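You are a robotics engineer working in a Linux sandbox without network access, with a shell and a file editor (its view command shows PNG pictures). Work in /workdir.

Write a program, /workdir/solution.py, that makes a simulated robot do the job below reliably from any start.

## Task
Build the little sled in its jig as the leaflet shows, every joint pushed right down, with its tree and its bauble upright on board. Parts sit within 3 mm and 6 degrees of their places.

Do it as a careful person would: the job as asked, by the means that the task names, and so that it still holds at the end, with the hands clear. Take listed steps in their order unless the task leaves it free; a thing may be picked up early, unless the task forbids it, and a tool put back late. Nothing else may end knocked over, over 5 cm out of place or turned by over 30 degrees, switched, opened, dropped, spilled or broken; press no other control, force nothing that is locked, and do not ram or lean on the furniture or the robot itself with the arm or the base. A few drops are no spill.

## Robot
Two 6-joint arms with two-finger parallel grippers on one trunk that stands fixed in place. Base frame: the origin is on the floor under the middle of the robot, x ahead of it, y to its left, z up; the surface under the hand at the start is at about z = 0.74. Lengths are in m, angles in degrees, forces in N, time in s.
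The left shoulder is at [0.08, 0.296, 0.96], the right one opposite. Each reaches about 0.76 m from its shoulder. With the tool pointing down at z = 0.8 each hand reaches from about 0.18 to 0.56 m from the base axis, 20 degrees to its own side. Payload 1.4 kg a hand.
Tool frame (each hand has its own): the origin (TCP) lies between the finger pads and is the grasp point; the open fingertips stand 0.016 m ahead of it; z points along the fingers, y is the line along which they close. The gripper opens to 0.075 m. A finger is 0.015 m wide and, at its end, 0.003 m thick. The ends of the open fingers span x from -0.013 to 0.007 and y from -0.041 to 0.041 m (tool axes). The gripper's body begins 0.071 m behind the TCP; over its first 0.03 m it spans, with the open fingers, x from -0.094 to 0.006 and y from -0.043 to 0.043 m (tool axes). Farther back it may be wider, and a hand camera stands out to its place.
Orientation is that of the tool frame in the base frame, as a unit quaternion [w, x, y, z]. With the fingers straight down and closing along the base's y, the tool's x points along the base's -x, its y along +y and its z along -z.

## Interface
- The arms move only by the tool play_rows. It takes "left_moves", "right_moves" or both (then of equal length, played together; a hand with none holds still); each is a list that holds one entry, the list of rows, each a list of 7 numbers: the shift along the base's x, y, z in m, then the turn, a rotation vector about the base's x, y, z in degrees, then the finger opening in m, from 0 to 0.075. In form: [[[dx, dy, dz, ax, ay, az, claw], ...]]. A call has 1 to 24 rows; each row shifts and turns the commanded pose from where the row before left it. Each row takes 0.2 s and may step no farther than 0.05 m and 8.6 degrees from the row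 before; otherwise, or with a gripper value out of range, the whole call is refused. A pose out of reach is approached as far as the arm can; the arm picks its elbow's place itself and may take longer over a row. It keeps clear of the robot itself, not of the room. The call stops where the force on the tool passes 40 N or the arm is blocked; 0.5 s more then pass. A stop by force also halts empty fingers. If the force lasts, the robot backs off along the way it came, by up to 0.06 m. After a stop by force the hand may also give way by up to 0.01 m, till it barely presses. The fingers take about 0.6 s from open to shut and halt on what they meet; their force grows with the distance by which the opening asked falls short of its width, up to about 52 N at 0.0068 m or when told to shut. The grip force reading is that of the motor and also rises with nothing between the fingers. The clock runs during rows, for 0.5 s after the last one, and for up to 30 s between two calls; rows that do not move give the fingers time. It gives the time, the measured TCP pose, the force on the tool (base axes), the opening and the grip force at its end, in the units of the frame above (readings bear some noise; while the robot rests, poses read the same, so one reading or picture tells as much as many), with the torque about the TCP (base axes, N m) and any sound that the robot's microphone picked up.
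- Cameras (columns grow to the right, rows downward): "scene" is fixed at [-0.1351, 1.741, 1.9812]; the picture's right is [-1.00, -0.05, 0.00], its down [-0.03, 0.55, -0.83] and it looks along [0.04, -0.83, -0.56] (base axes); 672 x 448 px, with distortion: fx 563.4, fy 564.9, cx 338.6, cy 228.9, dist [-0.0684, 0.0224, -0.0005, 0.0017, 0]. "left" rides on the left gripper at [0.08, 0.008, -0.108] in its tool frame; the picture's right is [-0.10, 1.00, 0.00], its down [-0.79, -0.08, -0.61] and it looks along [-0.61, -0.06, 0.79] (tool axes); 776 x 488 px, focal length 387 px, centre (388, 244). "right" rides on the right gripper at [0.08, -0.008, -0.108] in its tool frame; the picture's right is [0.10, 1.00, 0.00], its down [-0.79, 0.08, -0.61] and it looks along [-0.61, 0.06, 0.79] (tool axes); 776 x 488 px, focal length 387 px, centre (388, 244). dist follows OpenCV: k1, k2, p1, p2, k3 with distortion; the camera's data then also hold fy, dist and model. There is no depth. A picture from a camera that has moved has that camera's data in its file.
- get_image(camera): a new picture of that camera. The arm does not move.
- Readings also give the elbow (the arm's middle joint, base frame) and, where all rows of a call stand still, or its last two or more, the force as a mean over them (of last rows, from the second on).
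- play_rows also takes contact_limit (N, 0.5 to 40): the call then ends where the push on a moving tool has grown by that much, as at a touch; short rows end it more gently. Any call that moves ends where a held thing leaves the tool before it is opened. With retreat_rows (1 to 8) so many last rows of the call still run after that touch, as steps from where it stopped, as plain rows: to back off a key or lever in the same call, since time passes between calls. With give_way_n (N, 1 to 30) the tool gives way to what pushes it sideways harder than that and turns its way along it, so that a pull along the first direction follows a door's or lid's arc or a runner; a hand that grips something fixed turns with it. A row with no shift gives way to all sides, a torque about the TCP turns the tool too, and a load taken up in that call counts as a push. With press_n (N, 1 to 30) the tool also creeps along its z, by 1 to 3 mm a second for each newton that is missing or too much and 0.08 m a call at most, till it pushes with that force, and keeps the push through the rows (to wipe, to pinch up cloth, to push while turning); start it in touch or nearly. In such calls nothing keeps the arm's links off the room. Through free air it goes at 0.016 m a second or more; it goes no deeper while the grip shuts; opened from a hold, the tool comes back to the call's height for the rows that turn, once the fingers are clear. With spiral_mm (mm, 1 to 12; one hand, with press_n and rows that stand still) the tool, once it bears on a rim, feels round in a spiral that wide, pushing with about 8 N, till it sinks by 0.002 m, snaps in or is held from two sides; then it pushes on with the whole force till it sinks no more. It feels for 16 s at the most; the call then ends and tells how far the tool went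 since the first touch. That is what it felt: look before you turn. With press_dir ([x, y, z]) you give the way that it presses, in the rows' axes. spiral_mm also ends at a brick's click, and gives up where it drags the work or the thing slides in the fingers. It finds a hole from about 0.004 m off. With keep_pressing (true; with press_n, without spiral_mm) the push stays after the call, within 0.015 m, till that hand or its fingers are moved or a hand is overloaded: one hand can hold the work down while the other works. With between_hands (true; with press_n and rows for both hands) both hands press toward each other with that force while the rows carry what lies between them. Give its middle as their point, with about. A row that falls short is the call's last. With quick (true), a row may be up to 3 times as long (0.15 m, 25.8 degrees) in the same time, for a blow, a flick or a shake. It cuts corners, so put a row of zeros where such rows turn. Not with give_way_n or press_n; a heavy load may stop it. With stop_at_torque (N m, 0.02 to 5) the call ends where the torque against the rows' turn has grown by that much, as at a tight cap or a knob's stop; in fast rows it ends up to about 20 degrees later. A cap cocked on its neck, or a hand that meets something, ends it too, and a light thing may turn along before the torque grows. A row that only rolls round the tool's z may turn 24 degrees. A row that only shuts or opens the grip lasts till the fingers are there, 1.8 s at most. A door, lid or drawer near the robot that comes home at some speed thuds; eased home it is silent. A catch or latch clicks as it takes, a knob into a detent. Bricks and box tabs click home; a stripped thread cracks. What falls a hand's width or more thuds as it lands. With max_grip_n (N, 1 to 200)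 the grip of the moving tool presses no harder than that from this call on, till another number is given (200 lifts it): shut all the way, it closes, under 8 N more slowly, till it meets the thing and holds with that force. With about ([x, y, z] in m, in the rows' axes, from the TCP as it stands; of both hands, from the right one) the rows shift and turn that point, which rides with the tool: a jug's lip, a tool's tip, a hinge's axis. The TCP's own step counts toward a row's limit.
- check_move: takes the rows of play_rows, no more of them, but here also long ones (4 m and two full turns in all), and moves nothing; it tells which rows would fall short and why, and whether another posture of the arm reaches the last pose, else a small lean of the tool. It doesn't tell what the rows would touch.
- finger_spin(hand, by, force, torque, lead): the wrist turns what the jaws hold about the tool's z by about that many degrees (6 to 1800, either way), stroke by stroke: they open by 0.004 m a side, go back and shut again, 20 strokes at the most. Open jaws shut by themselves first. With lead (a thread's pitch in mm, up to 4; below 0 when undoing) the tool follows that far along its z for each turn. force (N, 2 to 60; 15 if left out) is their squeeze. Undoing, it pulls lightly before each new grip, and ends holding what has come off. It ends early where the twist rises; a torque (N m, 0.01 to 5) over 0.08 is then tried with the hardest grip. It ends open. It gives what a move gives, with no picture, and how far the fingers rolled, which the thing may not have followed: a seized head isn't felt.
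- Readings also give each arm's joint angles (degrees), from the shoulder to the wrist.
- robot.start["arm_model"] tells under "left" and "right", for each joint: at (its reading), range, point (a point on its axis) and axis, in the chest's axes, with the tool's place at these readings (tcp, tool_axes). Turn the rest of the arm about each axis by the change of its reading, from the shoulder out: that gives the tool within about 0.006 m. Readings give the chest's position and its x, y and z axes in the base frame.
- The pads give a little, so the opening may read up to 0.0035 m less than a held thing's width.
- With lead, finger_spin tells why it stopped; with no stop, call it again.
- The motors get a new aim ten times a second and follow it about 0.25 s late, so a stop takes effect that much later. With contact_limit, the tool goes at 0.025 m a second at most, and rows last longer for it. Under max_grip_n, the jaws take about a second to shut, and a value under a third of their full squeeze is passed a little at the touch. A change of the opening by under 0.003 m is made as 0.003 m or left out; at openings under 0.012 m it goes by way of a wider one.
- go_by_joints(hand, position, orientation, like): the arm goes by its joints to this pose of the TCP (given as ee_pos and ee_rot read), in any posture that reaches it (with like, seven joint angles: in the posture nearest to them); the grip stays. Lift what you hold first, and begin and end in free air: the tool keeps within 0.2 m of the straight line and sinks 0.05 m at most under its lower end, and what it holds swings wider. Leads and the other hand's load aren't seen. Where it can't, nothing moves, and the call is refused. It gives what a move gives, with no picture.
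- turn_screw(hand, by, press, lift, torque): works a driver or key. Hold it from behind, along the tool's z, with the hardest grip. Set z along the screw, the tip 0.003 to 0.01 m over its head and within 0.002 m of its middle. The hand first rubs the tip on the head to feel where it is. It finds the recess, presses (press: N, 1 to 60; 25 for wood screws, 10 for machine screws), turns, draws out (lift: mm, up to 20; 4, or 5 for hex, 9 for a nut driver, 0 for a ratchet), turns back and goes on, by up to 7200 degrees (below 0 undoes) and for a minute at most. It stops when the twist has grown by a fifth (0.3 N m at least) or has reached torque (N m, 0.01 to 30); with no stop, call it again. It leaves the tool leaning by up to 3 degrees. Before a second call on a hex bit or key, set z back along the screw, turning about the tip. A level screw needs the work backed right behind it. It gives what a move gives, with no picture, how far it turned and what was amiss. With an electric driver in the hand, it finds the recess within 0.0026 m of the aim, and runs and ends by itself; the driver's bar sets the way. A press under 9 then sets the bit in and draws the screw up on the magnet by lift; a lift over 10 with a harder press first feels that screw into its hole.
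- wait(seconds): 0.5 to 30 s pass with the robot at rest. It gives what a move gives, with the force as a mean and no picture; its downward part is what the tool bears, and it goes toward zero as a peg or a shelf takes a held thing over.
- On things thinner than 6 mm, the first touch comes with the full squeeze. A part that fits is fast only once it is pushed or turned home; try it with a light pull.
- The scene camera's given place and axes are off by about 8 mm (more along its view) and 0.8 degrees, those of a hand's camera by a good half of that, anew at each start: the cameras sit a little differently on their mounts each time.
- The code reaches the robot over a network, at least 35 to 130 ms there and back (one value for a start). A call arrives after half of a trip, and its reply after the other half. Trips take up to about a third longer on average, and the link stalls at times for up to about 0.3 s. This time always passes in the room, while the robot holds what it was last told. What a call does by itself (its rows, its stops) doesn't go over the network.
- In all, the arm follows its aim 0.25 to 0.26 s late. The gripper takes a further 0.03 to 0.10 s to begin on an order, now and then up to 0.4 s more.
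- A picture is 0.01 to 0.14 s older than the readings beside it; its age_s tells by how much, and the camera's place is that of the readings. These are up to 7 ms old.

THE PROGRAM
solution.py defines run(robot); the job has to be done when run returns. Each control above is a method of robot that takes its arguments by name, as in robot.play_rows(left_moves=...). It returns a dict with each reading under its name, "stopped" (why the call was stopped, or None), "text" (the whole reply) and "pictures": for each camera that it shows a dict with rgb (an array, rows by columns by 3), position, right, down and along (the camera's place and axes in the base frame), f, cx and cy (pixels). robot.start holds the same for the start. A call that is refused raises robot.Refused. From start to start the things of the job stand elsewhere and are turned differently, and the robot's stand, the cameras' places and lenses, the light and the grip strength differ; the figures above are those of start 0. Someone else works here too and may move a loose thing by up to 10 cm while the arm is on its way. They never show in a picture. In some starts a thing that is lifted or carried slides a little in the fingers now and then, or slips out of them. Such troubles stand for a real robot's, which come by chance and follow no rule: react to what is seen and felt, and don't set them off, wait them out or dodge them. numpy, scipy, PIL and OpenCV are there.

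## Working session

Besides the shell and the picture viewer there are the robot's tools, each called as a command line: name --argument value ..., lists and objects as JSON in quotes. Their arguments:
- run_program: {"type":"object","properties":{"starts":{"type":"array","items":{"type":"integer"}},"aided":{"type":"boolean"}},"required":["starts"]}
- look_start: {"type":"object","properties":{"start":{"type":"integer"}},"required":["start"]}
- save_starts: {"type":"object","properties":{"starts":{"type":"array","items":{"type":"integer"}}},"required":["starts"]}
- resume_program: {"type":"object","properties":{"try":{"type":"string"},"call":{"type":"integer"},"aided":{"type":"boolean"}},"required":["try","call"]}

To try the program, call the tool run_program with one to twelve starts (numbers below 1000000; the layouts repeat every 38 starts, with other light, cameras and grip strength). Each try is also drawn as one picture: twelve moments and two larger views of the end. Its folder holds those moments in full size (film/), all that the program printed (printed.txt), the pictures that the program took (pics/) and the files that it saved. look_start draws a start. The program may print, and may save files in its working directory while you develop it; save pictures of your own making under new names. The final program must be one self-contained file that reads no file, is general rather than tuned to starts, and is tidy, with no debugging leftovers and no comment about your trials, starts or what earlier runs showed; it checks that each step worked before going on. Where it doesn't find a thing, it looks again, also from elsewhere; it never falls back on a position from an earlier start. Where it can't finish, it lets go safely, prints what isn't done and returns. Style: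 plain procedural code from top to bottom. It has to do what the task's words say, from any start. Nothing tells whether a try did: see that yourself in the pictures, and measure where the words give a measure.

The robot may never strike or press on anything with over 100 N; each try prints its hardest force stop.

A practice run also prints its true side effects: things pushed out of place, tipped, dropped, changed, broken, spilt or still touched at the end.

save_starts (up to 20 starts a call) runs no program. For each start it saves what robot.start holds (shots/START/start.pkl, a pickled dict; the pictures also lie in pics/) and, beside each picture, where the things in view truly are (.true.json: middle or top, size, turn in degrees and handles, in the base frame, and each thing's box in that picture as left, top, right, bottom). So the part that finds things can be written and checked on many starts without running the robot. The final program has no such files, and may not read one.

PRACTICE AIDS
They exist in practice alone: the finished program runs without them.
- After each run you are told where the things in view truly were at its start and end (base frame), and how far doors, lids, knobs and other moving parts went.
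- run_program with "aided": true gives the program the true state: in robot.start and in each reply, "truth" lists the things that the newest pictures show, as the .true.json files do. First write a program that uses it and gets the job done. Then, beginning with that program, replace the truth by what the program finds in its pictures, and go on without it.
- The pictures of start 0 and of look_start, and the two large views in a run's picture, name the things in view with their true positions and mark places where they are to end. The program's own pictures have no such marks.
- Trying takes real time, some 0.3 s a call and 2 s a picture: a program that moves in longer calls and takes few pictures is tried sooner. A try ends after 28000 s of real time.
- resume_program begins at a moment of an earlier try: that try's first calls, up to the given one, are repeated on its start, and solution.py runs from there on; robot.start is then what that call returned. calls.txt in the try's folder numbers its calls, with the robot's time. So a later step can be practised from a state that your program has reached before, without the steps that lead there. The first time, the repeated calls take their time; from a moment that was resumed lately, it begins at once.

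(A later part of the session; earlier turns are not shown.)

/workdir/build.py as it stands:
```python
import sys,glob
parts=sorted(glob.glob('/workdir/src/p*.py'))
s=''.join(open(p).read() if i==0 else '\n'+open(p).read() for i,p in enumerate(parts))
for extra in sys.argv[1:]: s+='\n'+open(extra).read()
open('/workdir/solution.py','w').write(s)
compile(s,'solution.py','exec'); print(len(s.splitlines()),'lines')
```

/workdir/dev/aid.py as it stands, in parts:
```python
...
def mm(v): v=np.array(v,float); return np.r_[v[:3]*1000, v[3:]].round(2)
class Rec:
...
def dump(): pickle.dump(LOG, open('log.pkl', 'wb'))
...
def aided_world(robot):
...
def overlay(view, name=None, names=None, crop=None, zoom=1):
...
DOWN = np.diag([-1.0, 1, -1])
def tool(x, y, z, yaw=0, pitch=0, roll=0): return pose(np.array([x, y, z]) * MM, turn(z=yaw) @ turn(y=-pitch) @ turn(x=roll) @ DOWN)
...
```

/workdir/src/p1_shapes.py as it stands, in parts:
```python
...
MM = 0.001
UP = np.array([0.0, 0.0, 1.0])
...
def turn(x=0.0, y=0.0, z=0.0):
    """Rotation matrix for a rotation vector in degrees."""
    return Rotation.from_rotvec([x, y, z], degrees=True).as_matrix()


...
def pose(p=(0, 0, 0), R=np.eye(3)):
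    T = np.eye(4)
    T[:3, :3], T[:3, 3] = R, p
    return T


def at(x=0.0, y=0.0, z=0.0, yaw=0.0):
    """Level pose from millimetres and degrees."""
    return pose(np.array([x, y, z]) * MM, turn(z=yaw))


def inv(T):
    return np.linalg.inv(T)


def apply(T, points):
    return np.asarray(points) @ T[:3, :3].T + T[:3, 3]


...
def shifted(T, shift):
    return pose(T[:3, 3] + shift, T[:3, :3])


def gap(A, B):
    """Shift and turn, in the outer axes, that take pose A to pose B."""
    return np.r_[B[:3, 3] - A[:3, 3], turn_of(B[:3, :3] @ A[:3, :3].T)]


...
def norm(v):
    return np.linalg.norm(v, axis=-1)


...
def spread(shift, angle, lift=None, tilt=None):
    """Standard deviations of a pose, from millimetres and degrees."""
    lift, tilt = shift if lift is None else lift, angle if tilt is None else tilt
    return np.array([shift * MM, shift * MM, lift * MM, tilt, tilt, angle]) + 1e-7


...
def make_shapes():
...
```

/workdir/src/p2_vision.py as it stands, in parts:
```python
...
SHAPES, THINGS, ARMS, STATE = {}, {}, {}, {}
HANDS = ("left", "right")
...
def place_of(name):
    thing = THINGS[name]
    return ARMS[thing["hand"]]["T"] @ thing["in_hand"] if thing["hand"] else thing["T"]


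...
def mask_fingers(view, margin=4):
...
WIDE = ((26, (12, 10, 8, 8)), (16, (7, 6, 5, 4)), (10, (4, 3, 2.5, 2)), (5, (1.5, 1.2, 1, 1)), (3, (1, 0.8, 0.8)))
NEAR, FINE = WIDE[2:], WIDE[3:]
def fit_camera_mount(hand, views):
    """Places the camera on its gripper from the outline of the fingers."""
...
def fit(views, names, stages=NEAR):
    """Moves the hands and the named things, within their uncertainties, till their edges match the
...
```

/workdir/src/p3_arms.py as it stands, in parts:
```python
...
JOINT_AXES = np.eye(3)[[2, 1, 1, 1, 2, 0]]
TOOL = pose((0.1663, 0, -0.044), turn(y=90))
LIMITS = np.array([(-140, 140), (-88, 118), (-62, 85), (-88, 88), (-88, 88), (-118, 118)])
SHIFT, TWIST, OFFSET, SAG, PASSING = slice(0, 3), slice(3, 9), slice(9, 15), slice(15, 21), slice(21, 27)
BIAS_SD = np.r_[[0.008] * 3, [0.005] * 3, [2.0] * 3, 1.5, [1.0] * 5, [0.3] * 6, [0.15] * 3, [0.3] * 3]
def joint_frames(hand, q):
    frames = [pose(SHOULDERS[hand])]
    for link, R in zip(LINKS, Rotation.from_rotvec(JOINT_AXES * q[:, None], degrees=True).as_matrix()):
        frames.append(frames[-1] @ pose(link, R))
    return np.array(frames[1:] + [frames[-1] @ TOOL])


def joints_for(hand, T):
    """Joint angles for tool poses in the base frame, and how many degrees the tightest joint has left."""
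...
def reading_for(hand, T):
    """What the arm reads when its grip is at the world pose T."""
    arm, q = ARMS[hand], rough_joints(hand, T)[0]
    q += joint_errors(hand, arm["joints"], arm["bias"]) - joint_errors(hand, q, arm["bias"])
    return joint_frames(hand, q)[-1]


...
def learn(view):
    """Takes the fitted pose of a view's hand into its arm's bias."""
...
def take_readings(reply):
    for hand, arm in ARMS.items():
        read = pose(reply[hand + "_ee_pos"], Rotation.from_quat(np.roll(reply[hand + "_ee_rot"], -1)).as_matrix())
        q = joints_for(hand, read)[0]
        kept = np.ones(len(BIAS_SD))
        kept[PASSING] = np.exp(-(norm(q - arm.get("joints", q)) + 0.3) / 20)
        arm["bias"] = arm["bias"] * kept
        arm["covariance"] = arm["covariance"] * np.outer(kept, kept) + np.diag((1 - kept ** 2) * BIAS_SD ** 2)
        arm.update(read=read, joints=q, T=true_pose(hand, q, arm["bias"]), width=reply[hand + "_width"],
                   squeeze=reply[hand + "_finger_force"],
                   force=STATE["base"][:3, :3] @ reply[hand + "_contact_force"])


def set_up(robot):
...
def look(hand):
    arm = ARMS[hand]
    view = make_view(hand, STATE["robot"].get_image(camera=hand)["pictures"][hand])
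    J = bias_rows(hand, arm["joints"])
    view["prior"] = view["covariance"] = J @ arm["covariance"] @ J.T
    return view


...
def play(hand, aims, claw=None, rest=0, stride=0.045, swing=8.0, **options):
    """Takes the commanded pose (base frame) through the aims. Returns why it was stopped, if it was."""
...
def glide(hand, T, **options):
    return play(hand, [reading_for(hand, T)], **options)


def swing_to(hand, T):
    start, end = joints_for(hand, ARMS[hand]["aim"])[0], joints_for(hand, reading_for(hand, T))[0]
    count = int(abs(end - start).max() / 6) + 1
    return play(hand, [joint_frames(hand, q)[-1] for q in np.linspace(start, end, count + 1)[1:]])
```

View /workdir/pics/a.png

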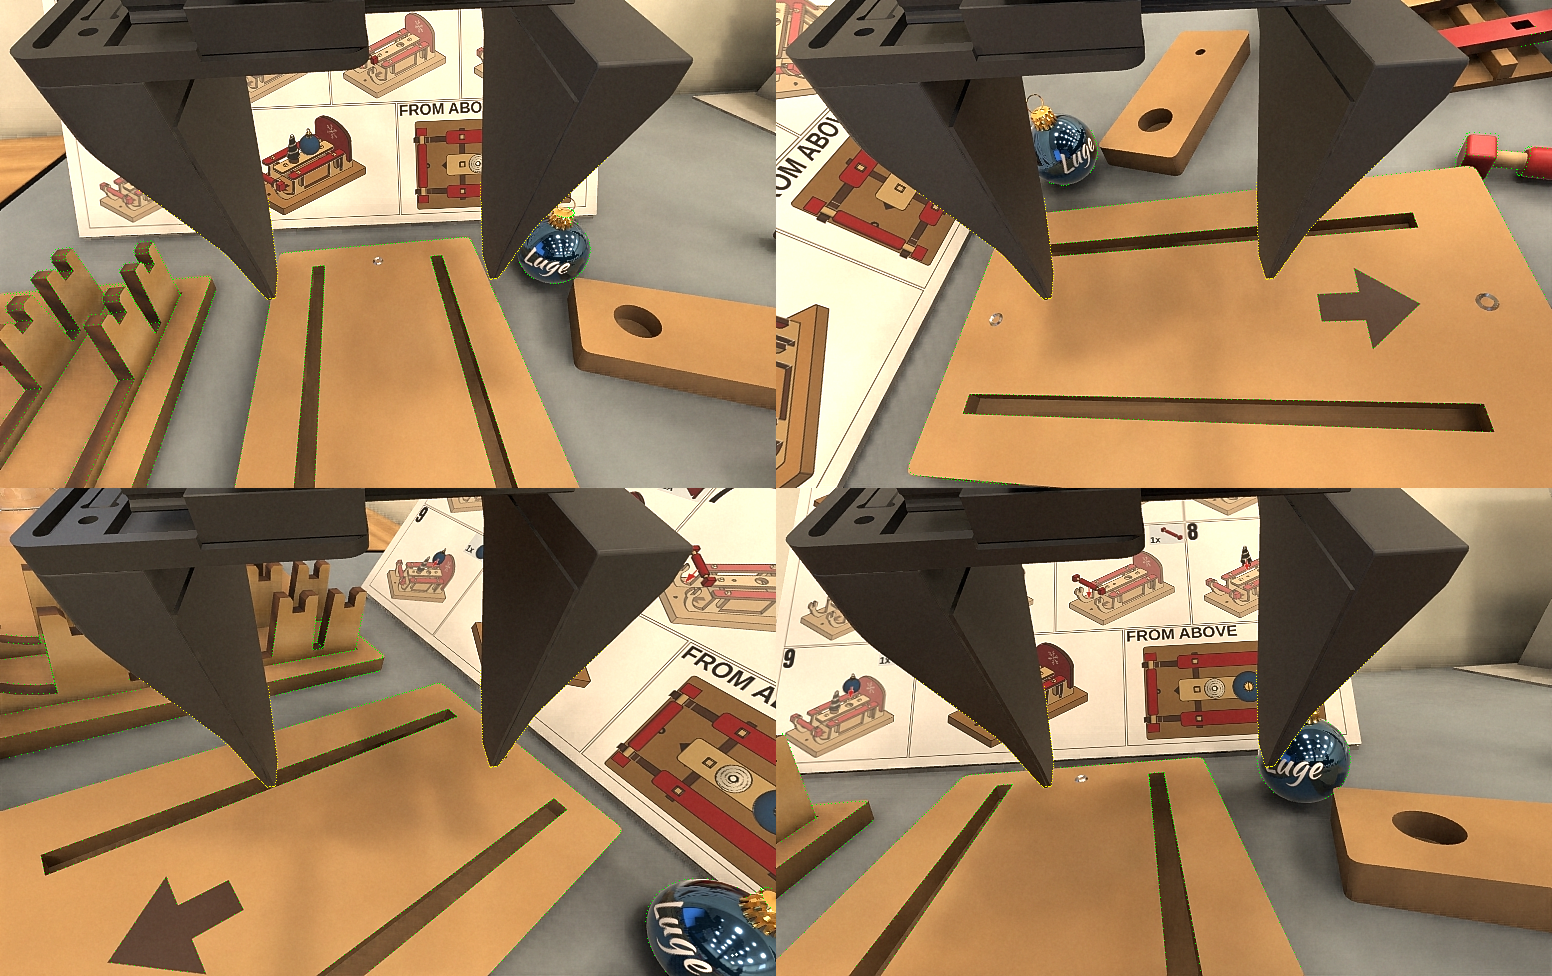

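```bash
cd /workdir && cat > dev/load.py <<'EOF'
import glob,pickle,sys,time
for f in sorted(glob.glob('/workdir/src/p*.py')): exec(compile(open(f).read(),f,'exec'))
exec(compile(open('/workdir/dev/aid.py').read(),'aid','exec'))
SHAPES.update(make_shapes())
def load(run):
    d=sorted(glob.glob(f'/workdir/runs/{int(run):03d}_*'))[0]
    return pickle.load(open(d+'/log.pkl','rb'))
def restore(L,i):
    "state at the i-th picture"
    k=[j for j,e in enumerate(L) if e['call']=='view'][i]; s=L[k-1]
    ARMS.clear(); ARMS.update({h:dict(a) for h,a in s['arms'].items()}); STATE['base']=s['base']; THINGS.clear()
    for n,t in s['things'].items(): THINGS[n]={**t,'shape':SHAPES[t['kind']]}
    v=dict(L[k]['view']); v['smooth']=cv2.GaussianBlur(np.sqrt(v['rgb'].astype(np.float32)/255),(0,0),0.7); mask_fingers(v); return v
EOF
python3 - <<'EOF'
exec(open('/workdir/dev/load.py').read())
L=load(8); prev=None
for e in L:
    if e['call']=='snap':
        a=e['arms']['left']; qa=joints_for('left',a['aim'])[0]; q=a['joints']
        if prev is not None: print('dcmd',(qa-prev[0]).round(2),'dq',(q-prev[1]).round(2),'err',(q-qa).round(2))
        prev=qa,q
EOF
```

```text
dcmd [ -1.23  -4.98  21.91 -22.49   1.19  -3.9 ] dq [ -0.98  -4.2   20.85 -21.91   1.07  -3.95] err [ 0.22  0.29 -0.35  0.49 -0.17  0.15]
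dcmd [  5.37  -0.    13.95 -19.35  -0.46   5.5 ] dq [  5.12  -0.22  14.23 -19.62  -0.08   5.04] err [-0.03  0.07 -0.07  0.23  0.21 -0.3 ]
dcmd [-14.6    4.47  -7.99  11.87   4.92  65.24] dq [-14.29   4.27  -7.58  11.18   4.33  65.5 ] err [ 0.28 -0.13  0.34 -0.47 -0.38 -0.04]
dcmd [  13.59   -7.11   10.37   -9.36   -4.11 -124.91] dq [  13.07   -6.78   10.16   -8.97   -3.52 -124.86] err [-0.24  0.2   0.13 -0.09  0.21  0.  ]
dcmd [-11.77   4.85  -1.03 -18.77   9.21  49.97] dq [-11.57   4.29  -0.86 -18.62   8.85  49.58] err [-0.05 -0.36  0.3   0.07 -0.14 -0.39]
dcmd [ 6.49 -0.25 -4.73 18.23 -7.95  3.65] dq [ 6.29  0.22 -4.56 17.81 -7.75  3.94] err [-0.25  0.11  0.47 -0.36  0.05 -0.1 ]
dcmd [ 0.15 -0.06  0.1  -0.05 -0.05  0.14] dq [ 0.28 -0.02 -0.03  0.07  0.03  0.17] err [-0.11  0.15  0.35 -0.24  0.14 -0.07]
dcmd [ 0.15 -0.06  0.1  -0.05 -0.05  0.14] dq [ 0.28 -0.1   0.08 -0.06 -0.18  0.14] err [ 0.02  0.11  0.33 -0.25  0.01 -0.07]
dcmd [ 0.15 -0.06  0.09 -0.05 -0.05  0.14] dq [-0.05  0.08 -0.05  0.03  0.12 -0.03] err [-0.18  0.24  0.19 -0.17  0.18 -0.24]
dcmd [ 0.15 -0.06  0.09 -0.05 -0.05  0.14] dq [ 0.14  0.05 -0.05 -0.02 -0.07  0.25] err [-0.19  0.35  0.04 -0.14  0.16 -0.14]
dcmd [-0.15  0.06 -0.09  0.05  0.05 -0.14] dq [0. 0. 0. 0. 0. 0.] err [-0.04  0.3   0.14 -0.19  0.11  0.  ]
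dcmd [-0.15  0.06 -0.09  0.05  0.05 -0.14] dq [-0.17 -0.13  0.03  0.11  0.06 -0.16] err [-0.05  0.11  0.26 -0.12  0.12 -0.01]
dcmd [-0.15  0.06 -0.1   0.05  0.05 -0.14] dq [-0.05  0.05 -0.06  0.09 -0.13 -0.08] err [ 0.05  0.1   0.3  -0.09 -0.06  0.05]
dcmd [-0.15  0.06 -0.1   0.05  0.05 -0.14] dq [-0.12 -0.05  0.13 -0.18  0.08 -0.1 ] err [ 0.08 -0.01  0.52 -0.31 -0.04  0.09]
dcmd [-0.15  0.06 -0.1   0.05  0.05 -0.14] dq [-0.1   0.06 -0.24  0.06  0.08 -0.09] err [ 0.12 -0.02  0.38 -0.3  -0.01  0.15]
dcmd [ 0.05  0.16 -0.26  0.09 -0.02  0.05] dq [ 0.   -0.01 -0.01  0.02  0.    0.  ] err [ 0.07 -0.19  0.64 -0.37  0.01  0.1 ]
dcmd [ 0.05  0.17 -0.26  0.09 -0.02  0.05] dq [ 0.12  0.02 -0.39 -0.01 -0.03  0.13] err [ 0.14 -0.34  0.51 -0.47 -0.01  0.18]
dcmd [ 0.05  0.17 -0.26  0.09 -0.02  0.05] dq [-0.02 -0.04 -0.26  0.2   0.07 -0.12] err [ 0.06 -0.54  0.52 -0.37  0.08  0.01]
dcmd [ 0.05  0.17 -0.26  0.09 -0.02  0.05] dq [-0.03  0.3  -0.42  0.12  0.01 -0.03] err [-0.02 -0.41  0.36 -0.34  0.11 -0.07]
dcmd [-0.05 -0.17  0.26 -0.09  0.02 -0.05] dq [-0.03 -0.03  0.14 -0.15 -0.11  0.07] err [-0.   -0.27  0.23 -0.39 -0.03  0.05]
dcmd [-0.05 -0.17  0.26 -0.09  0.02 -0.05] dq [-0.05  0.04 -0.04  0.05  0.12 -0.03] err [-0.   -0.06 -0.07 -0.25  0.08  0.06]
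dcmd [-0.05 -0.17  0.26 -0.09  0.02 -0.05] dq [-0.11 -0.08  0.44  0.    0.03 -0.13] err [-0.06  0.02  0.11 -0.16  0.09 -0.02]
dcmd [-0.05 -0.16  0.26 -0.09  0.02 -0.05] dq [ 0.16  0.03  0.17 -0.02 -0.24  0.11] err [ 0.15  0.22  0.02 -0.08 -0.17  0.14]
dcmd [-0.05 -0.16  0.26 -0.09  0.02 -0.05] dq [-0.11 -0.11  0.35 -0.23  0.04 -0.11] err [ 0.09  0.27  0.11 -0.22 -0.15  0.09]
```

```bash
cd /workdir && python3 - <<'EOF'
s=open('src/p3_arms.py').read()
s=s.replace('''        read = pose(reply[hand + "_ee_pos"], Rotation.from_quat(np.roll(reply[hand + "_ee_rot"], -1)).as_matrix())
        q = joints_for(hand, read)[0]
''','''        q = (np.delete(reply[hand + "_joint angles"], 2) - (0, 0, 90, 0, 90, 0)) * JOINT_SIGNS[hand]
        read = pose(reply[hand + "_ee_pos"], joint_frames(hand, q)[-1, :3, :3])
        q = joints_for(hand, read)[0]
''')
s=s.replace('''TOOL = pose(''','''JOINT_SIGNS = {"left": (-1, 1, 1, 1, 1, -1), "right": (1, 1, 1, 1, -1, 1)}
TOOL = pose(''')
open('src/p3_arms.py','w').write(s)
EOF
cat > exp/e2.py <<'EOF'
def run(robot):
    robot = Rec(robot)
    try: go(robot)
    finally: dump()
def qerr(h): a=ARMS[h]; return a['joints']-joints_for(h,a['aim'])[0]
def go(robot):
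    set_up(robot); aided_world(robot)
    h = 'left'; arm = ARMS[h]
    swing_to(h, tool(20, 0, 170, 0, 10))
    v = look(h); fit_camera_mount(h, [v]); fit([v], ['jig'], WIDE[:1] + WIDE); learn(v)
    def see(tag):
        v = look(h); r = fit([v], ['jig'])['jig']; d = gap(arm['T'], v['T']); learn(v)
        print(tag, 'seen-pred', mm(d), 'tip', (apply(arm['T'], (0,0,.016))*1000).round(1)); return v
    rng = np.random.default_rng(0)
    swing_to(h, tool(0, 0, 70, 0, 20)); see('')
    for k in range(12):
        T = tool(*(rng.normal(size=3) * 8 + (0, 0, 70)), 0, 20)
        q = joints_for(h, reading_for(h, T))[0]
        glide(h, T); e0 = qerr(h); g0 = gap(arm['aim'], arm['read'])
        amp = np.array([.4, .8, .8, .8, .6, .6]) * np.array([1, 1, -1, 1, 1, 1])
        n = (8, 14)[k % 2]; hold = (2, 1)[k % 2]
        play(h, [joint_frames(h, q + amp * (1.5 if hold == 1 else 1) * (1 - i / n) * (-1) ** i)[-1] for i in range(n + 1) for _ in range(hold)])
        print('plain', e0.round(2), mm(g0)[:3], 'dither', qerr(h).round(2), mm(gap(arm['aim'], arm['read']))[:3])
    play(h, [], claw=0.0, rest=4)
    for T0 in (tool(0, 0, 36, 0, 20), tool(-30, 0, 36, 0, -10, 15)):
        glide(h, T0); see('above')
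        for dz in (4, 3, 3, 5, 5, 10, 10):
            s = play(h, [shifted(arm['aim'], -UP * dz * MM)], rest=2)
            print(dz, s, 'qerr', qerr(h).round(2), 'read-aim', mm(gap(arm['aim'], arm['read'])), 'F', arm['force'].round(1), STATE['reply']['left_torque'], 'tip', (apply(arm['T'], (0,0,.016))*1000).round(1))
            if s: break
        see('pressed')
        glide(h, shifted(T0, UP * .02))
EOF
python3 build.py dev/aid.py exp/e2.py
```

```text
787 lines
```

run_program --starts '[11]' --aided true

```text
start 11: the program ran to its end; ended at 85 s after 51 calls; force stops 0; side effects: none; picture: runs/009_start11/film.png
truly, at the start (base frame, m): sled runner middle [0.398, 0.359, 0.778], turned -90.0 degrees; sled runner middle [0.398, 0.314, 0.778], turned -90.0 degrees; cross bearer middle [0.252, 0.269, 0.756], turned -176.0 degrees; cross bearer middle [0.393, 0.441, 0.76], turned -90.0 degrees; backrest middle [0.473, 0.441, 0.784], turned -90.0 degrees; narrow slat middle [0.292, 0.014, 0.756], turned -90.0 degrees; narrow slat middle [0.293, -0.106, 0.756], turned -90.0 degrees; wide slat middle [0.293, -0.046, 0.756], turned -90.0 degrees; tow bar middle [0.238, 0.117, 0.748], turned 160.0 degrees; small bauble middle [0.511, 0.065, 0.772], turned -128.0 degrees; mini yarn tree middle [0.512, -0.115, 0.777], turned -104.0 degrees; slat rest middle [0.293, -0.046, 0.746], turned -90.0 degrees; slotted rack middle [0.408, 0.399, 0.745], turned -90.0 degrees; ornament rack middle [0.438, 0.005, 0.748], turned -111.0 degrees; green mailer left inner wall middle [0.325, -0.276, 0.741], turned to -0.0 degrees (shut 90.0, open 0.0); leaflet middle [0.678, 0.201, 0.873], turned -94.0 degrees
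truly, at the end (base frame, m): sled runner middle [0.398, 0.359, 0.778], turned -90.0 degrees; sled runner middle [0.398, 0.314, 0.778], turned -90.0 degrees; cross bearer middle [0.252, 0.269, 0.756], turned -176.0 degrees; cross bearer middle [0.393, 0.441, 0.76], turned -90.0 degrees; backrest middle [0.473, 0.441, 0.784], turned -90.0 degrees; narrow slat middle [0.292, 0.014, 0.756], turned -90.0 degrees; narrow slat middle [0.293, -0.106, 0.756], turned -90.0 degrees; wide slat middle [0.293, -0.046, 0.756], turned -90.0 degrees; tow bar middle [0.238, 0.117, 0.748], turned 160.0 degrees; small bauble middle [0.511, 0.065, 0.772], turned -128.0 degrees; mini yarn tree middle [0.512, -0.115, 0.777], turned -104.0 degrees; ornament rack middle [0.438, 0.005, 0.748], turned -111.0 degrees; slat rest middle [0.293, -0.046, 0.746], turned -90.0 degrees; slotted rack middle [0.408, 0.399, 0.745], turned -90.0 degrees; leaflet middle [0.678, 0.201, 0.873], turned -94.0 degrees; green mailer left inner wall middle [0.325, -0.276, 0.741], turned to -0.0 degrees (shut 90.0, open 0.0)
truly, parts that move: green mailer left inner wall turns from 90 (shut) to 0 (open) degrees: -0 at the start, -0 to -0 on the way, -0 at the end
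.57  0.02  0.1  -0.15  0.03] tip [ 5.3  2.1 19.9]
4 None qerr [ 0.08 -0.37  0.19  0.05 -0.16  0.03] read-aim [-0.36  0.26  1.51 -0.17 -0.07 -0.  ] F [-1.8  0.6  2.8] [-0.02, 0.02, 0.01] tip [ 5.6  1.8 18.5]
3 None qerr [ 0.1  -0.79  0.08  0.58 -0.16  0.05] read-aim [-0.36  0.36  4.21 -0.17 -0.07 -0.  ] F [-1.4  1.3  3.4] [-0.04, 0.02, -0.05] tip [ 5.6  1.9 18.2]
3 None qerr [ 0.11 -1.25 -0.04  1.16 -0.17  0.06] read-aim [-0.36  0.46  7.11 -0.17 -0.07 -0.  ] F [-0.8  0.8  6.8] [0.01, 0.04, 0.03] tip [ 5.6  1.9 18.1]
5 None qerr [ 0.08 -1.99 -0.18  2.05 -0.05  0.03] read-aim [-0.46  0.56 11.71 -0.08 -0.1   0.03] F [-3.3  1.3 10.2] [0.0, 0.05, 0.01] tip [ 5.5  2.1 17.7]
5 None qerr [ 0.04 -2.66 -0.49  3.13 -0.07  0.08] read-aim [-0.46  0.26 16.31 -0.05 -0.01 -0.07] F [-5.   2.4 12.3] [-0.01, 0.06, 0.05] tip [ 5.4  1.7 17.3]
10 None qerr [ 0.08 -4.2  -0.79  4.95 -0.09  0.12] read-aim [-0.26  0.46 25.71 -0.05 -0.01 -0.07] F [-7.9  1.8 20.1] [0.0, 0.12, 0.0] tip [ 5.6  1.9 16.7]
10 None qerr [-0.03 -5.66 -1.1   6.85  0.05  0.02] read-aim [-0.26  0.06 34.71  0.08  0.06 -0.03] F [-9.5  3.4 26.8] [0.03, 0.12, 0.04] tip [ 5.6  1.5 15.7]
pressed seen-pred [ 0.27  0.23  2.56 -0.03 -0.06  0.01] tip [ 5.9  1.7 18.3]
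above seen-pred [ 0.82 -0.1  -3.   -0.1  -0.12  0.3 ] tip [-32.1   3.5  19.2]
4 None qerr [ 0.03 -0.64 -0.25  0.93 -0.16  0.14] read-aim [-0.08 -0.16  5.85 -0.15  0.13 -0.06] F [-0.8  0.4  1.6] [0.0, -0.05, 0.0] tip [-32.3   3.2  18.3]
3 None qerr [ 0.1  -1.06 -0.21  1.21 -0.17  0.11] read-aim [ 0.12  0.14  8.65 -0.19  0.03  0.04] F [-0.4  0.7  3.1] [0.01, -0.04, -0.01] tip [-32.1   3.5  18.1]
3 None qerr [ 0.11 -1.39 -0.3   1.63 -0.16  0.12] read-aim [ 0.22  0.24 11.45 -0.19  0.03  0.04] F [-1.8  0.3  4.5] [-0.01, -0.08, 0.02] tip [-32.    3.6  17.9]
5 None qerr [ 0.13 -1.76 -0.68  2.48 -0.16  0.14] read-aim [ 0.62  0.24 15.85 -0.15  0.13  0.04] F [-1.2  0.1  6.6] [-0.02, 0.0, 0.05] tip [-31.7   3.6  17.3]
5 None qerr [ 0.1  -2.43 -0.65  2.91 -0.17  0.11] read-aim [ 1.02 -0.16 20.35 -0.23 -0.06  0.04] F [-1.2  0.1  8.8] [0.0, -0.04, 0.04] tip [-31.2   3.1  16.8]
10 None qerr [ 0.06 -3.36 -1.16  4.55 -0.15  0.17] read-aim [ 1.32 -0.46 29.65 -0.15  0.13 -0.06] F [ 1.3 -0.8 11.7] [-0.01, -0.05, 0.03] tip [-31.    2.9  16.2]
10 None qerr [-0.03 -4.08 -1.88  6.49  0.05  0.18] read-aim [ 1.32 -0.46 38.65  0.21  0.52 -0.21] F [ 0.3 -0.9 16.3] [0.01, -0.1, 0.02] tip [-31.    2.9  15.3]
pressed seen-pred [-1.34  0.68  2.94  0.19  0.26 -0.01] tip [-32.4   3.7  18.3]
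```

```bash
cd /workdir; head -22 runs/009_start11/printed.txt
```

```text
 seen-pred [ 0.1  -0.16 -1.54  0.32  0.   -0.3 ] tip [ 5.2  1.3 50.5]
plain [0.01 0.38 0.16 0.07 0.04 0.32] [-2.19  1.18 -3.19] dither [ 0.22  0.15  0.04 -0.17 -0.26  0.03] [ 0.31  0.68 -0.99]
plain [ 0.43 -0.22  0.1  -0.22 -0.3   0.1 ] [1.4 1.7 1.1] dither [ 0.01  0.04  0.01  0.11 -0.1   0.08] [-0.7  0.1 -0.4]
plain [ 0.05 -0.2   0.37 -0.01  0.02  0.02] [-1.75  0.98 -0.31] dither [ 0.04  0.07  0.44 -0.35 -0.08  0.11] [-1.65  0.68 -2.11]
plain [-0.12  0.14  0.06 -0.11 -0.16  0.06] [-0.7  -1.04 -1.01] dither [-0.    0.09 -0.03  0.12 -0.17  0.18] [-0.7  -0.14 -0.51]
plain [-0.02  0.25 -0.22  0.55 -0.17  0.03] [-1.59 -0.05 -0.99] dither [-0.2   0.06  0.09 -0.17  0.12 -0.05] [-0.39 -0.85 -0.59]
plain [-0.37 -0.43  0.42 -0.39  0.24 -0.33] [-0.69 -1.86  1.17] dither [-0.18 -0.19  0.18  0.01  0.14 -0.13] [-0.99 -0.56  0.37]
plain [-0.18 -0.21  0.34 -0.31  0.31 -0.22] [-0.5  -0.31  0.11] dither [-0.09  0.04  0.09  0.09  0.11 -0.13] [-1.1  -0.01 -0.69]
plain [-0.14 -0.39  0.46 -0.4   0.09 -0.17] [-0.54 -0.65  0.86] dither [ 0.    0.33  0.05 -0.33  0.08 -0.03] [ 0.26  0.15 -2.14]
plain [-0.21  0.33 -0.31  0.31  0.21 -0.22] [-0.31 -0.93 -0.98] dither [-0.08  0.26 -0.08  0.04  0.1   0.11] [-0.41 -0.03 -1.38]
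plain [-0.05  0.48 -0.4   0.1  -0.08 -0.04] [ 0.76 -0.88 -1.38] dither [-0.1   0.29 -0.24  0.15 -0.06  0.01] [-0.04 -0.88 -0.88]
plain [-0.18  0.2  -0.54  0.46 -0.   -0.06] [ 0.77 -1.58  0.76] dither [-0.04  0.05 -0.01  0.08  0.02  0.08] [-0.43  0.02 -0.34]
plain [-0.1  -0.32  0.24 -0.3   0.11 -0.12] [ 0.29 -0.59  1.21] dither [-0.01 -0.06  0.12 -0.24  0.01 -0.03] [ 0.29 -0.19  0.01]
above seen-pred [ 0.43  1.57  0.02  0.1  -0.15  0.03] tip [ 5.3  2.1 19.9]
4 None qerr [ 0.08 -0.37  0.19  0.05 -0.16  0.03] read-aim [-0.36  0.26  1.51 -0.17 -0.07 -0.  ] F [-1.8  0.6  2.8] [-0.02, 0.02, 0.01] tip [ 5.6  1.8 18.5]
3 None qerr [ 0.1  -0.79  0.08  0.58 -0.16  0.05] read-aim [-0.36  0.36  4.21 -0.17 -0.07 -0.  ] F [-1.4  1.3  3.4] [-0.04, 0.02, -0.05] tip [ 5.6  1.9 18.2]
3 None qerr [ 0.11 -1.25 -0.04  1.16 -0.17  0.06] read-aim [-0.36  0.46  7.11 -0.17 -0.07 -0.  ] F [-0.8  0.8  6.8] [0.01, 0.04, 0.03] tip [ 5.6  1.9 18.1]
5 None qerr [ 0.08 -1.99 -0.18  2.05 -0.05  0.03] read-aim [-0.46  0.56 11.71 -0.08 -0.1   0.03] F [-3.3  1.3 10.2] [0.0, 0.05, 0.01] tip [ 5.5  2.1 17.7]
5 None qerr [ 0.04 -2.66 -0.49  3.13 -0.07  0.08] read-aim [-0.46  0.26 16.31 -0.05 -0.01 -0.07] F [-5.   2.4 12.3] [-0.01, 0.06, 0.05] tip [ 5.4  1.7 17.3]
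10 None qerr [ 0.08 -4.2  -0.79  4.95 -0.09  0.12] read-aim [-0.26  0.46 25.71 -0.05 -0.01 -0.07] F [-7.9  1.8 20.1] [0.0, 0.12, 0.0] tip [ 5.6  1.9 16.7]
10 None qerr [-0.03 -5.66 -1.1   6.85  0.05  0.02] read-aim [-0.26  0.06 34.71  0.08  0.06 -0.03] F [-9.5  3.4 26.8] [0.03, 0.12, 0.04] tip [ 5.6  1.5 15.7]
pressed seen-pred [ 0.27  0.23  2.56 -0.03 -0.06  0.01] tip [ 5.9  1.7 18.3]
```

```bash
cd /workdir && cat >> src/p3_arms.py <<'EOF'


def settle(hand, T, within=0.5 * MM, tries=4, axes=slice(0, 3)):
    """Glides to T and works off what the joints' friction leaves."""
    arm, goal = ARMS[hand], reading_for(hand, T)
    q = joints_for(hand, goal)[0]
    for _ in range(tries):
        way = np.clip((q - arm["joints"]) / 0.15, -1, 1)
        stopped = play(hand, [joint_frames(hand, q + way * FRICTION)[-1]], rest=1)
        if stopped or norm(gap(arm["T"], T)[axes]) < within:
            return stopped
    return None


def loaded_aim(hand, T, force, point):
    """The command under which the arm, held at T, bears on a point with a force (both in the world frame)."""
    q, to_base = joints_for(hand, reading_for(hand, T))[0], inv(STATE["base"])
    frames = joint_frames(hand, q)[:6]
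    axes = np.einsum("ijk,ik->ij", frames[:, :3, :3], JOINT_AXES)
    torque = (np.cross(apply(to_base, point) - frames[:, :3, 3], to_base[:3, :3] @ force) * axes).sum(1)
    return joint_frames(hand, q + np.degrees(torque / STIFFNESS))[-1]
EOF
python3 - <<'EOF'
s=open('/workdir/src/p3_arms.py').read()
s=s.replace("SHIFT, TWIST,","STIFFNESS = np.array([80, 80, 80, 10, 10, 10])\nFRICTION = np.array([0.15, 0.3, 0.3, 0.25, 0.15, 0.15])\nSHIFT, TWIST,")
open('/workdir/src/p3_arms.py','w').write(s)
EOF
cat >> dev/aid.py <<'EOF'
def view_pose(h, target, az, el, dist, off=19):
    d = turn(z=az) @ turn(y=el) @ np.array([1., 0, 0])
    R = turn(z=az) @ turn(y=-(90 - el + off - 37.6)) @ DOWN
    return pose(np.array(target) * MM - d * dist * MM - R @ ARMS[h]['camera'][:3, 3], R)
def see(hands, names, stages=NEAR, tag='', save=None, quiet=False):
    views = [look(h) for h in hands]; before = {n: place_of(n) for n in names}; pred = [v['T'] for v in views]
    r = fit(views, names, stages)
    for v in views: learn(v)
    if not quiet: print(tag, 'hand', [mm(gap(p, v['T']))[:3].round(1).tolist() for p, v in zip(pred, views)], {n: '%.2f/%d' % r[n] for n in names})
    if save:
        for v in views: overlay(v, '%s_%s.png' % (save, v['hand']))
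    return views
def take(h, name):
    t = THINGS[name]; t['in_hand'] = inv(ARMS[h]['T']) @ t['T']; t['hand'] = h; t['sd'] = spread(1.5, 1.5); ARMS[h]['holds'] = name
def drop(h):
    t = THINGS[ARMS[h]['holds']]; t['T'] = place_of(ARMS[h]['holds']); t['hand'] = None; t['sd'] = spread(1.5, 1); ARMS[h]['holds'] = None
def hop(h, T, z=150):
    a = ARMS[h]['T']
    if a[2, 3] < z * MM: glide(h, shifted(a, UP * (z * MM - a[2, 3])))
    swing_to(h, shifted(T, UP * max(0, z * MM - T[2, 3]))); glide(h, T)
EOF
cat > exp/e3.py <<'EOF'
def run(robot):
    robot = Rec(robot)
    try: go(robot)
    finally: dump()
def go(robot):
    set_up(robot); aided_world(robot)
    h = 'left'; arm = ARMS[h]
    hop('right', view_pose('right', (0, 0, 30), 60, 40, 380), 200)
    swing_to(h, tool(20, 60, 170, 0, 10))
    for hand in HANDS:
        v = look(hand); print(fit_camera_mount(hand, [v]), fit([v], ['jig'], WIDE[:1] + WIDE)); learn(v); overlay(v, 'a_%s.png' % hand)
    runners = sorted(['runner 1', 'runner 2'], key=lambda n: THINGS[n]['T'][1, 3])
    for name, side in zip(runners, (-1, 1)):
        G = tool(52.5, 0, 40, 0, 15)
        hop(h, shifted(place_of(name) @ G, UP * .045)); play(h, [], claw=0.03, rest=2)
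        see([h], ['jig', 'rack', 'backrest', *runners], WIDE[1:], 'above')
        settle(h, place_of(name) @ G); see([h], ['jig', 'rack', *runners], tag='at', save='g%d' % side)
        print('grasp err', mm(gap(place_of(name) @ G, arm['T'])))
        play(h, [], claw=0, rest=5); take(h, name); print('w', arm['width'], arm['squeeze'])
        glide(h, shifted(arm['T'], UP * .06))
        goal = at(0, side * 40, 8)
        grip = lambda dz: shifted(goal, UP * dz * MM) @ inv(THINGS[name]['in_hand'])
        glide(h, grip(56)); glide(h, grip(18)); g0 = THINGS[name]['in_hand']
        see(HANDS, ['jig', name], tag='over', save='h%d' % side); print('in hand moved', mm(gap(g0, THINGS[name]['in_hand'])), 'sd', mm(THINGS[name]['left_sd']))
        THINGS[name]['sd'] = spread(.7, .5)
        for k in range(2):
            settle(h, grip(10.5)); print('by reading', mm(gap(goal, place_of(name)))); see(HANDS, ['jig', name], tag='near'); print('seen', mm(gap(goal, place_of(name))))
        glide(h, grip(4), stride=0.002); print('down', mm(gap(goal, place_of(name))), arm['force'].round(1))
        see(HANDS, ['jig', name], tag='down', save='i%d' % side); print('seen', mm(gap(goal, place_of(name))))
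        for F in (2, 4, 8, 14):
            T = grip(gap(goal, place_of(name))[2] / MM); p = apply(goal, (0.03, 0, 0))
            play(h, [loaded_aim(h, T, np.array([0, s * min(F, 4) * .6, -F]), p) for s in (0, 1, 1, -1, -1, 1, 1, -1, -1, 0)], rest=2)
            print(F, mm(gap(goal, place_of(name))), arm['force'].round(1)); see(HANDS, ['jig', name], tag='push', save='j%d' % side); print('seen', mm(gap(goal, place_of(name))))
        glide(h, arm['T'], rest=1); play(h, [], claw=0.03, rest=4); drop(h)
        glide(h, shifted(arm['T'], UP * .05)); see(HANDS, ['jig', name], tag='end', save='k%d' % side); print('seen', mm(gap(goal, place_of(name))))
EOF
python3 build.py dev/aid.py exp/e3.py
```

```text
833 lines
```

run_program --starts '[11]' --aided true

```text
start 11: the program ran to its end; ended at 88 s after 97 calls; force stops 0; side effects: none; picture: runs/010_start11/film.png
truly, at the start (base frame, m): sled runner middle [0.398, 0.359, 0.778], turned -90.0 degrees; sled runner middle [0.398, 0.314, 0.778], turned -90.0 degrees; cross bearer middle [0.252, 0.269, 0.756], turned -176.0 degrees; cross bearer middle [0.393, 0.441, 0.76], turned -90.0 degrees; backrest middle [0.473, 0.441, 0.784], turned -90.0 degrees; narrow slat middle [0.292, 0.014, 0.756], turned -90.0 degrees; narrow slat middle [0.293, -0.106, 0.756], turned -90.0 degrees; wide slat middle [0.293, -0.046, 0.756], turned -90.0 degrees; tow bar middle [0.238, 0.117, 0.748], turned 160.0 degrees; small bauble middle [0.511, 0.065, 0.772], turned -128.0 degrees; mini yarn tree middle [0.512, -0.115, 0.777], turned -104.0 degrees; slat rest middle [0.293, -0.046, 0.746], turned -90.0 degrees; slotted rack middle [0.408, 0.399, 0.745], turned -90.0 degrees; ornament rack middle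 [0.438, 0.005, 0.748], turned -111.0 degrees; green mailer left inner wall middle [0.325, -0.276, 0.741], turned to -0.0 degrees (shut 90.0, open 0.0); leaflet middle [0.678, 0.201, 0.873], turned -94.0 degrees
truly, at the end (base frame, m): sled runner middle [0.404, 0.22, 0.782], turned -90.0 degrees; sled runner middle [0.405, 0.14, 0.782], turned -90.0 degrees; cross bearer middle [0.252, 0.269, 0.756], turned -176.0 degrees; cross bearer middle [0.393, 0.441, 0.76], turned -90.0 degrees; backrest middle [0.473, 0.441, 0.784], turned -90.0 degrees; narrow slat middle [0.292, 0.014, 0.756], turned -90.0 degrees; narrow slat middle [0.293, -0.106, 0.756], turned -90.0 degrees; wide slat middle [0.293, -0.046, 0.756], turned -90.0 degrees; tow bar middle [0.238, 0.117, 0.748], turned 160.0 degrees; small bauble middle [0.511, 0.065, 0.772], turned -128.0 degrees; mini yarn tree middle [0.512, -0.115, 0.777], turned -104.0 degrees; leaflet middle [0.678, 0.201, 0.873], turned -94.0 degrees; slotted rack middle [0.408, 0.399, 0.745], turned -90.0 degrees; ornament rack middle [0.438, 0.005, 0.748], turned -111.0 degrees; slat rest middle [0.293, -0.046, 0.746], turned -90.0 degrees; green mailer left inner wall middle [0.325, -0.276, 0.741], turned to -0.0 degrees (shut 90.0, open 0.0)
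truly, parts that move: green mailer left inner wall turns from 90 (shut) to 0 (open) degrees: -0 at the start, -0 to -0 on the way, -0 at the end; green mailer left outer wall turns from 90 (shut) to 0 (open) degrees: -0 at the start, -0 to -0 on the way, -0 at the end
35  0.38 -0.14]
8 [-2.74  0.93 -0.41  0.16  0.36 -0.08] [-1.8  0.   7.6]
push hand [[0.3, -0.6, 0.9], [-0.0, 0.0, 0.0]] {'jig': '0.95/1052', 'runner 2': '0.89/575'}
seen [-2.47  0.32  0.45  0.04  0.21 -0.2 ]
14 [-2.74  0.36 -0.5   0.11  0.41 -0.29] [ 0.2 -0.4 13.4]
push hand [[0.4, -0.0, 0.9], [-0.1, 0.0, 0.0]] {'jig': '0.94/1067', 'runner 2': '0.88/578'}
seen [-2.25  0.19  0.28 -0.04  0.2  -0.11]
end hand [[-0.2, 1.3, -1.8], [-0.1, -0.0, 0.1]] {'jig': '0.96/1087', 'runner 2': '0.88/925'}
seen [-2.3  -0.05  0.43 -0.13  0.2  -0.13]
above hand [[-0.2, -0.3, 0.0]] {'jig': '1.00/308', 'rack': '1.00/330', 'backrest': '0.96/231', 'runner 2': '1.00/13', 'runner 1': '0.82/294'}
at hand [[0.2, 0.4, -0.3]] {'jig': '1.00/258', 'rack': '1.00/333', 'runner 2': '0.00/0', 'runner 1': '0.78/310'}
grasp err [ 0.23  0.04 -0.26  0.2   0.1   0.07]
w 0.0074 51.4
over hand [[-0.0, -1.4, -0.0], [-0.1, 0.1, 0.1]] {'jig': '0.98/920', 'runner 1': '0.86/741'}
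in hand moved [-0.07  0.05  0.45 -0.14 -0.13 -0.14] sd [0.3  0.22 0.35 0.38 0.21 0.21]
by reading [-1.53  0.65  8.67  0.13  0.17 -0.02]
near hand [[-0.1, 0.8, -0.2], [-0.1, -0.0, 0.0]] {'jig': '0.98/853', 'runner 1': '0.89/739'}
seen [-1.63  1.22  8.6   0.24  0.3   0.24]
by reading [-0.36  0.27  9.5  -0.09 -0.05  0.09]
near hand [[-0.1, -0.1, -0.1], [-0.1, 0.0, 0.0]] {'jig': '0.98/839', 'runner 1': '0.91/738'}
seen [-0.39  0.37  9.4  -0.07 -0.02 -0.07]
down [ 0.07 -0.04  7.91 -0.1  -0.12 -0.16] [ 0.  -0.6  2.5]
down hand [[0.4, 0.3, 0.5], [-0.0, -0.1, 0.0]] {'jig': '0.96/865', 'runner 1': '0.90/738'}
seen [ 0.38  0.22  8.29 -0.25 -0.24 -0.11]
2 [-2.77  0.2   4.85  0.06  0.51 -0.16] [-0.7 -0.7 -0.2]
push hand [[-0.1, -0.1, -0.1], [-0.0, 0.0, -0.0]] {'jig': '0.93/862', 'runner 1': '0.89/643'}
seen [-2.83  0.14  4.74  0.11  0.53 -0.13]
4 [-4.37  0.23  1.15  0.07  0.84 -0.15] [-0.6  0.7  0.6]
push hand [[0.2, -0.2, 0.1], [-0.0, 0.0, -0.0]] {'jig': '0.93/880', 'runner 1': '0.89/633'}
seen [-4.14  0.19  1.09  0.19  0.66 -0.18]
8 [-4.01  0.45  0.06  0.3   0.74 -0.16] [-0.9 -0.4  7.4]
push hand [[0.4, -0.3, 0.7], [-0.0, 0.0, 0.0]] {'jig': '0.93/879', 'runner 1': '0.88/630'}
seen [-3.64  0.14  0.72  0.26  0.48 -0.13]
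14 [-3.83  0.8  -0.28  0.13  0.72 -0.07] [-1.9  0.5 13.1]
push hand [[0.6, -0.6, 1.0], [0.0, 0.0, 0.0]] {'jig': '0.94/881', 'runner 1': '0.87/625'}
seen [-3.17  0.19  0.55  0.08  0.4  -0.16]
end hand [[-0.5, 0.7, -1.4], [0.2, -0.0, 0.1]] {'jig': '0.94/897', 'runner 1': '0.87/933'}
seen [-3.03  0.26  0.51  0.03  0.26 -0.3 ]
```

```bash
cd /workdir; head -36 runs/010_start11/printed.txt
```

```text
0.9747914471393782 {'jig': (np.float64(1.0), 513)}
0.9676021353657909 {'jig': (np.float64(0.98629349415189), 956)}
above hand [[-0.3, 0.0, -1.1]] {'jig': '1.00/401', 'rack': '0.92/254', 'backrest': '0.95/135', 'runner 2': '0.83/296', 'runner 1': '0.90/251'}
at hand [[0.3, 0.5, -0.2]] {'jig': '1.00/376', 'rack': '0.92/236', 'runner 2': '0.79/310', 'runner 1': '0.88/183'}
grasp err [ 0.17  0.76 -0.19  0.2  -0.01 -0.21]
w 0.0074 51.0
over hand [[1.9, 1.3, -0.5], [0.1, -0.0, -0.2]] {'jig': '0.99/1171', 'runner 2': '0.91/722'}
in hand moved [-0.33  0.39  1.05  0.23 -0.33 -0.03] sd [0.39 0.2  0.42 0.33 0.27 0.19]
by reading [-0.98 -0.54  9.69  0.04  0.12 -0.01]
near hand [[0.2, 0.6, -0.2], [0.2, 0.1, 0.1]] {'jig': '0.99/1073', 'runner 2': '0.91/718'}
seen [-0.81  0.08  9.61  0.24  0.08  0.11]
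by reading [-0.88 -0.97  9.45 -0.06  0.1   0.06]
near hand [[0.2, 0.3, -0.2], [-0.0, 0.1, 0.1]] {'jig': '0.98/1072', 'runner 2': '0.91/718'}
seen [-0.85 -0.64  9.61  0.13  0.21  0.19]
down [ 0.5  -0.86  8.04  0.02 -0.07  0.19] [-0.1 -1.   1.6]
down hand [[0.1, -0.2, 0.4], [0.1, -0.1, -0.0]] {'jig': '0.99/986', 'runner 2': '0.87/717'}
seen [ 0.5  -1.13  8.3   0.02 -0.11  0.19]
2 [-2.91  0.31  4.06  0.02  0.65  0.12] [ 1.1 -0.7  0.8]
push hand [[-0.1, -0.1, 0.1], [-0.1, 0.1, -0.0]] {'jig': '0.97/1051', 'runner 2': '0.91/587'}
seen [-2.94  0.23  4.19 -0.02  0.75  0.03]
4 [-3.46  0.19  0.86  0.38  0.71 -0.07] [-0.8  0.4  2. ]
push hand [[0.3, -0.1, 0.2], [-0.0, 0.0, -0.0]] {'jig': '0.95/1062', 'runner 2': '0.87/602'}
seen [-3.01  0.24  0.72  0.35  0.38 -0.14]
8 [-2.74  0.93 -0.41  0.16  0.36 -0.08] [-1.8  0.   7.6]
push hand [[0.3, -0.6, 0.9], [-0.0, 0.0, 0.0]] {'jig': '0.95/1052', 'runner 2': '0.89/575'}
seen [-2.47  0.32  0.45  0.04  0.21 -0.2 ]
14 [-2.74  0.36 -0.5   0.11  0.41 -0.29] [ 0.2 -0.4 13.4]
push hand [[0.4, -0.0, 0.9], [-0.1, 0.0, 0.0]] {'jig': '0.94/1067', 'runner 2': '0.88/578'}
seen [-2.25  0.19  0.28 -0.04  0.2  -0.11]
end hand [[-0.2, 1.3, -1.8], [-0.1, -0.0, 0.1]] {'jig': '0.96/1087', 'runner 2': '0.88/925'}
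seen [-2.3  -0.05  0.43 -0.13  0.2  -0.13]
above hand [[-0.2, -0.3, 0.0]] {'jig': '1.00/308', 'rack': '1.00/330', 'backrest': '0.96/231', 'runner 2': '1.00/13', 'runner 1': '0.82/294'}
at hand [[0.2, 0.4, -0.3]] {'jig': '1.00/258', 'rack': '1.00/333', 'runner 2': '0.00/0', 'runner 1': '0.78/310'}
grasp err [ 0.23  0.04 -0.26  0.2   0.1   0.07]
w 0.0074 51.4
over hand [[-0.0, -1.4, -0.0], [-0.1, 0.1, 0.1]] {'jig': '0.98/920', 'runner 1': '0.86/741'}
```

```bash
cd /workdir && cat > dev/m.py <<'EOF'
import cv2,numpy as np,sys,glob
d=sorted(glob.glob(f'/workdir/runs/{int(sys.argv[1]):03d}_*'))[0]+'/'
ims=[cv2.imread(d+n+('' if n.endswith('g') and '.' in n else '.png')) for n in sys.argv[2:]]
if len(ims)%2 and len(ims)>1: ims.append(ims[0]*0)
im=ims[0] if len(ims)==1 else np.vstack([np.hstack(ims[i:i+2]) for i in range(0,len(ims),2)])
cv2.imwrite('/workdir/pics/a.png',im)
EOF
python3 dev/m.py 10 i-1_left i-1_right k1_left k1_right
```

```text
(no output)
```

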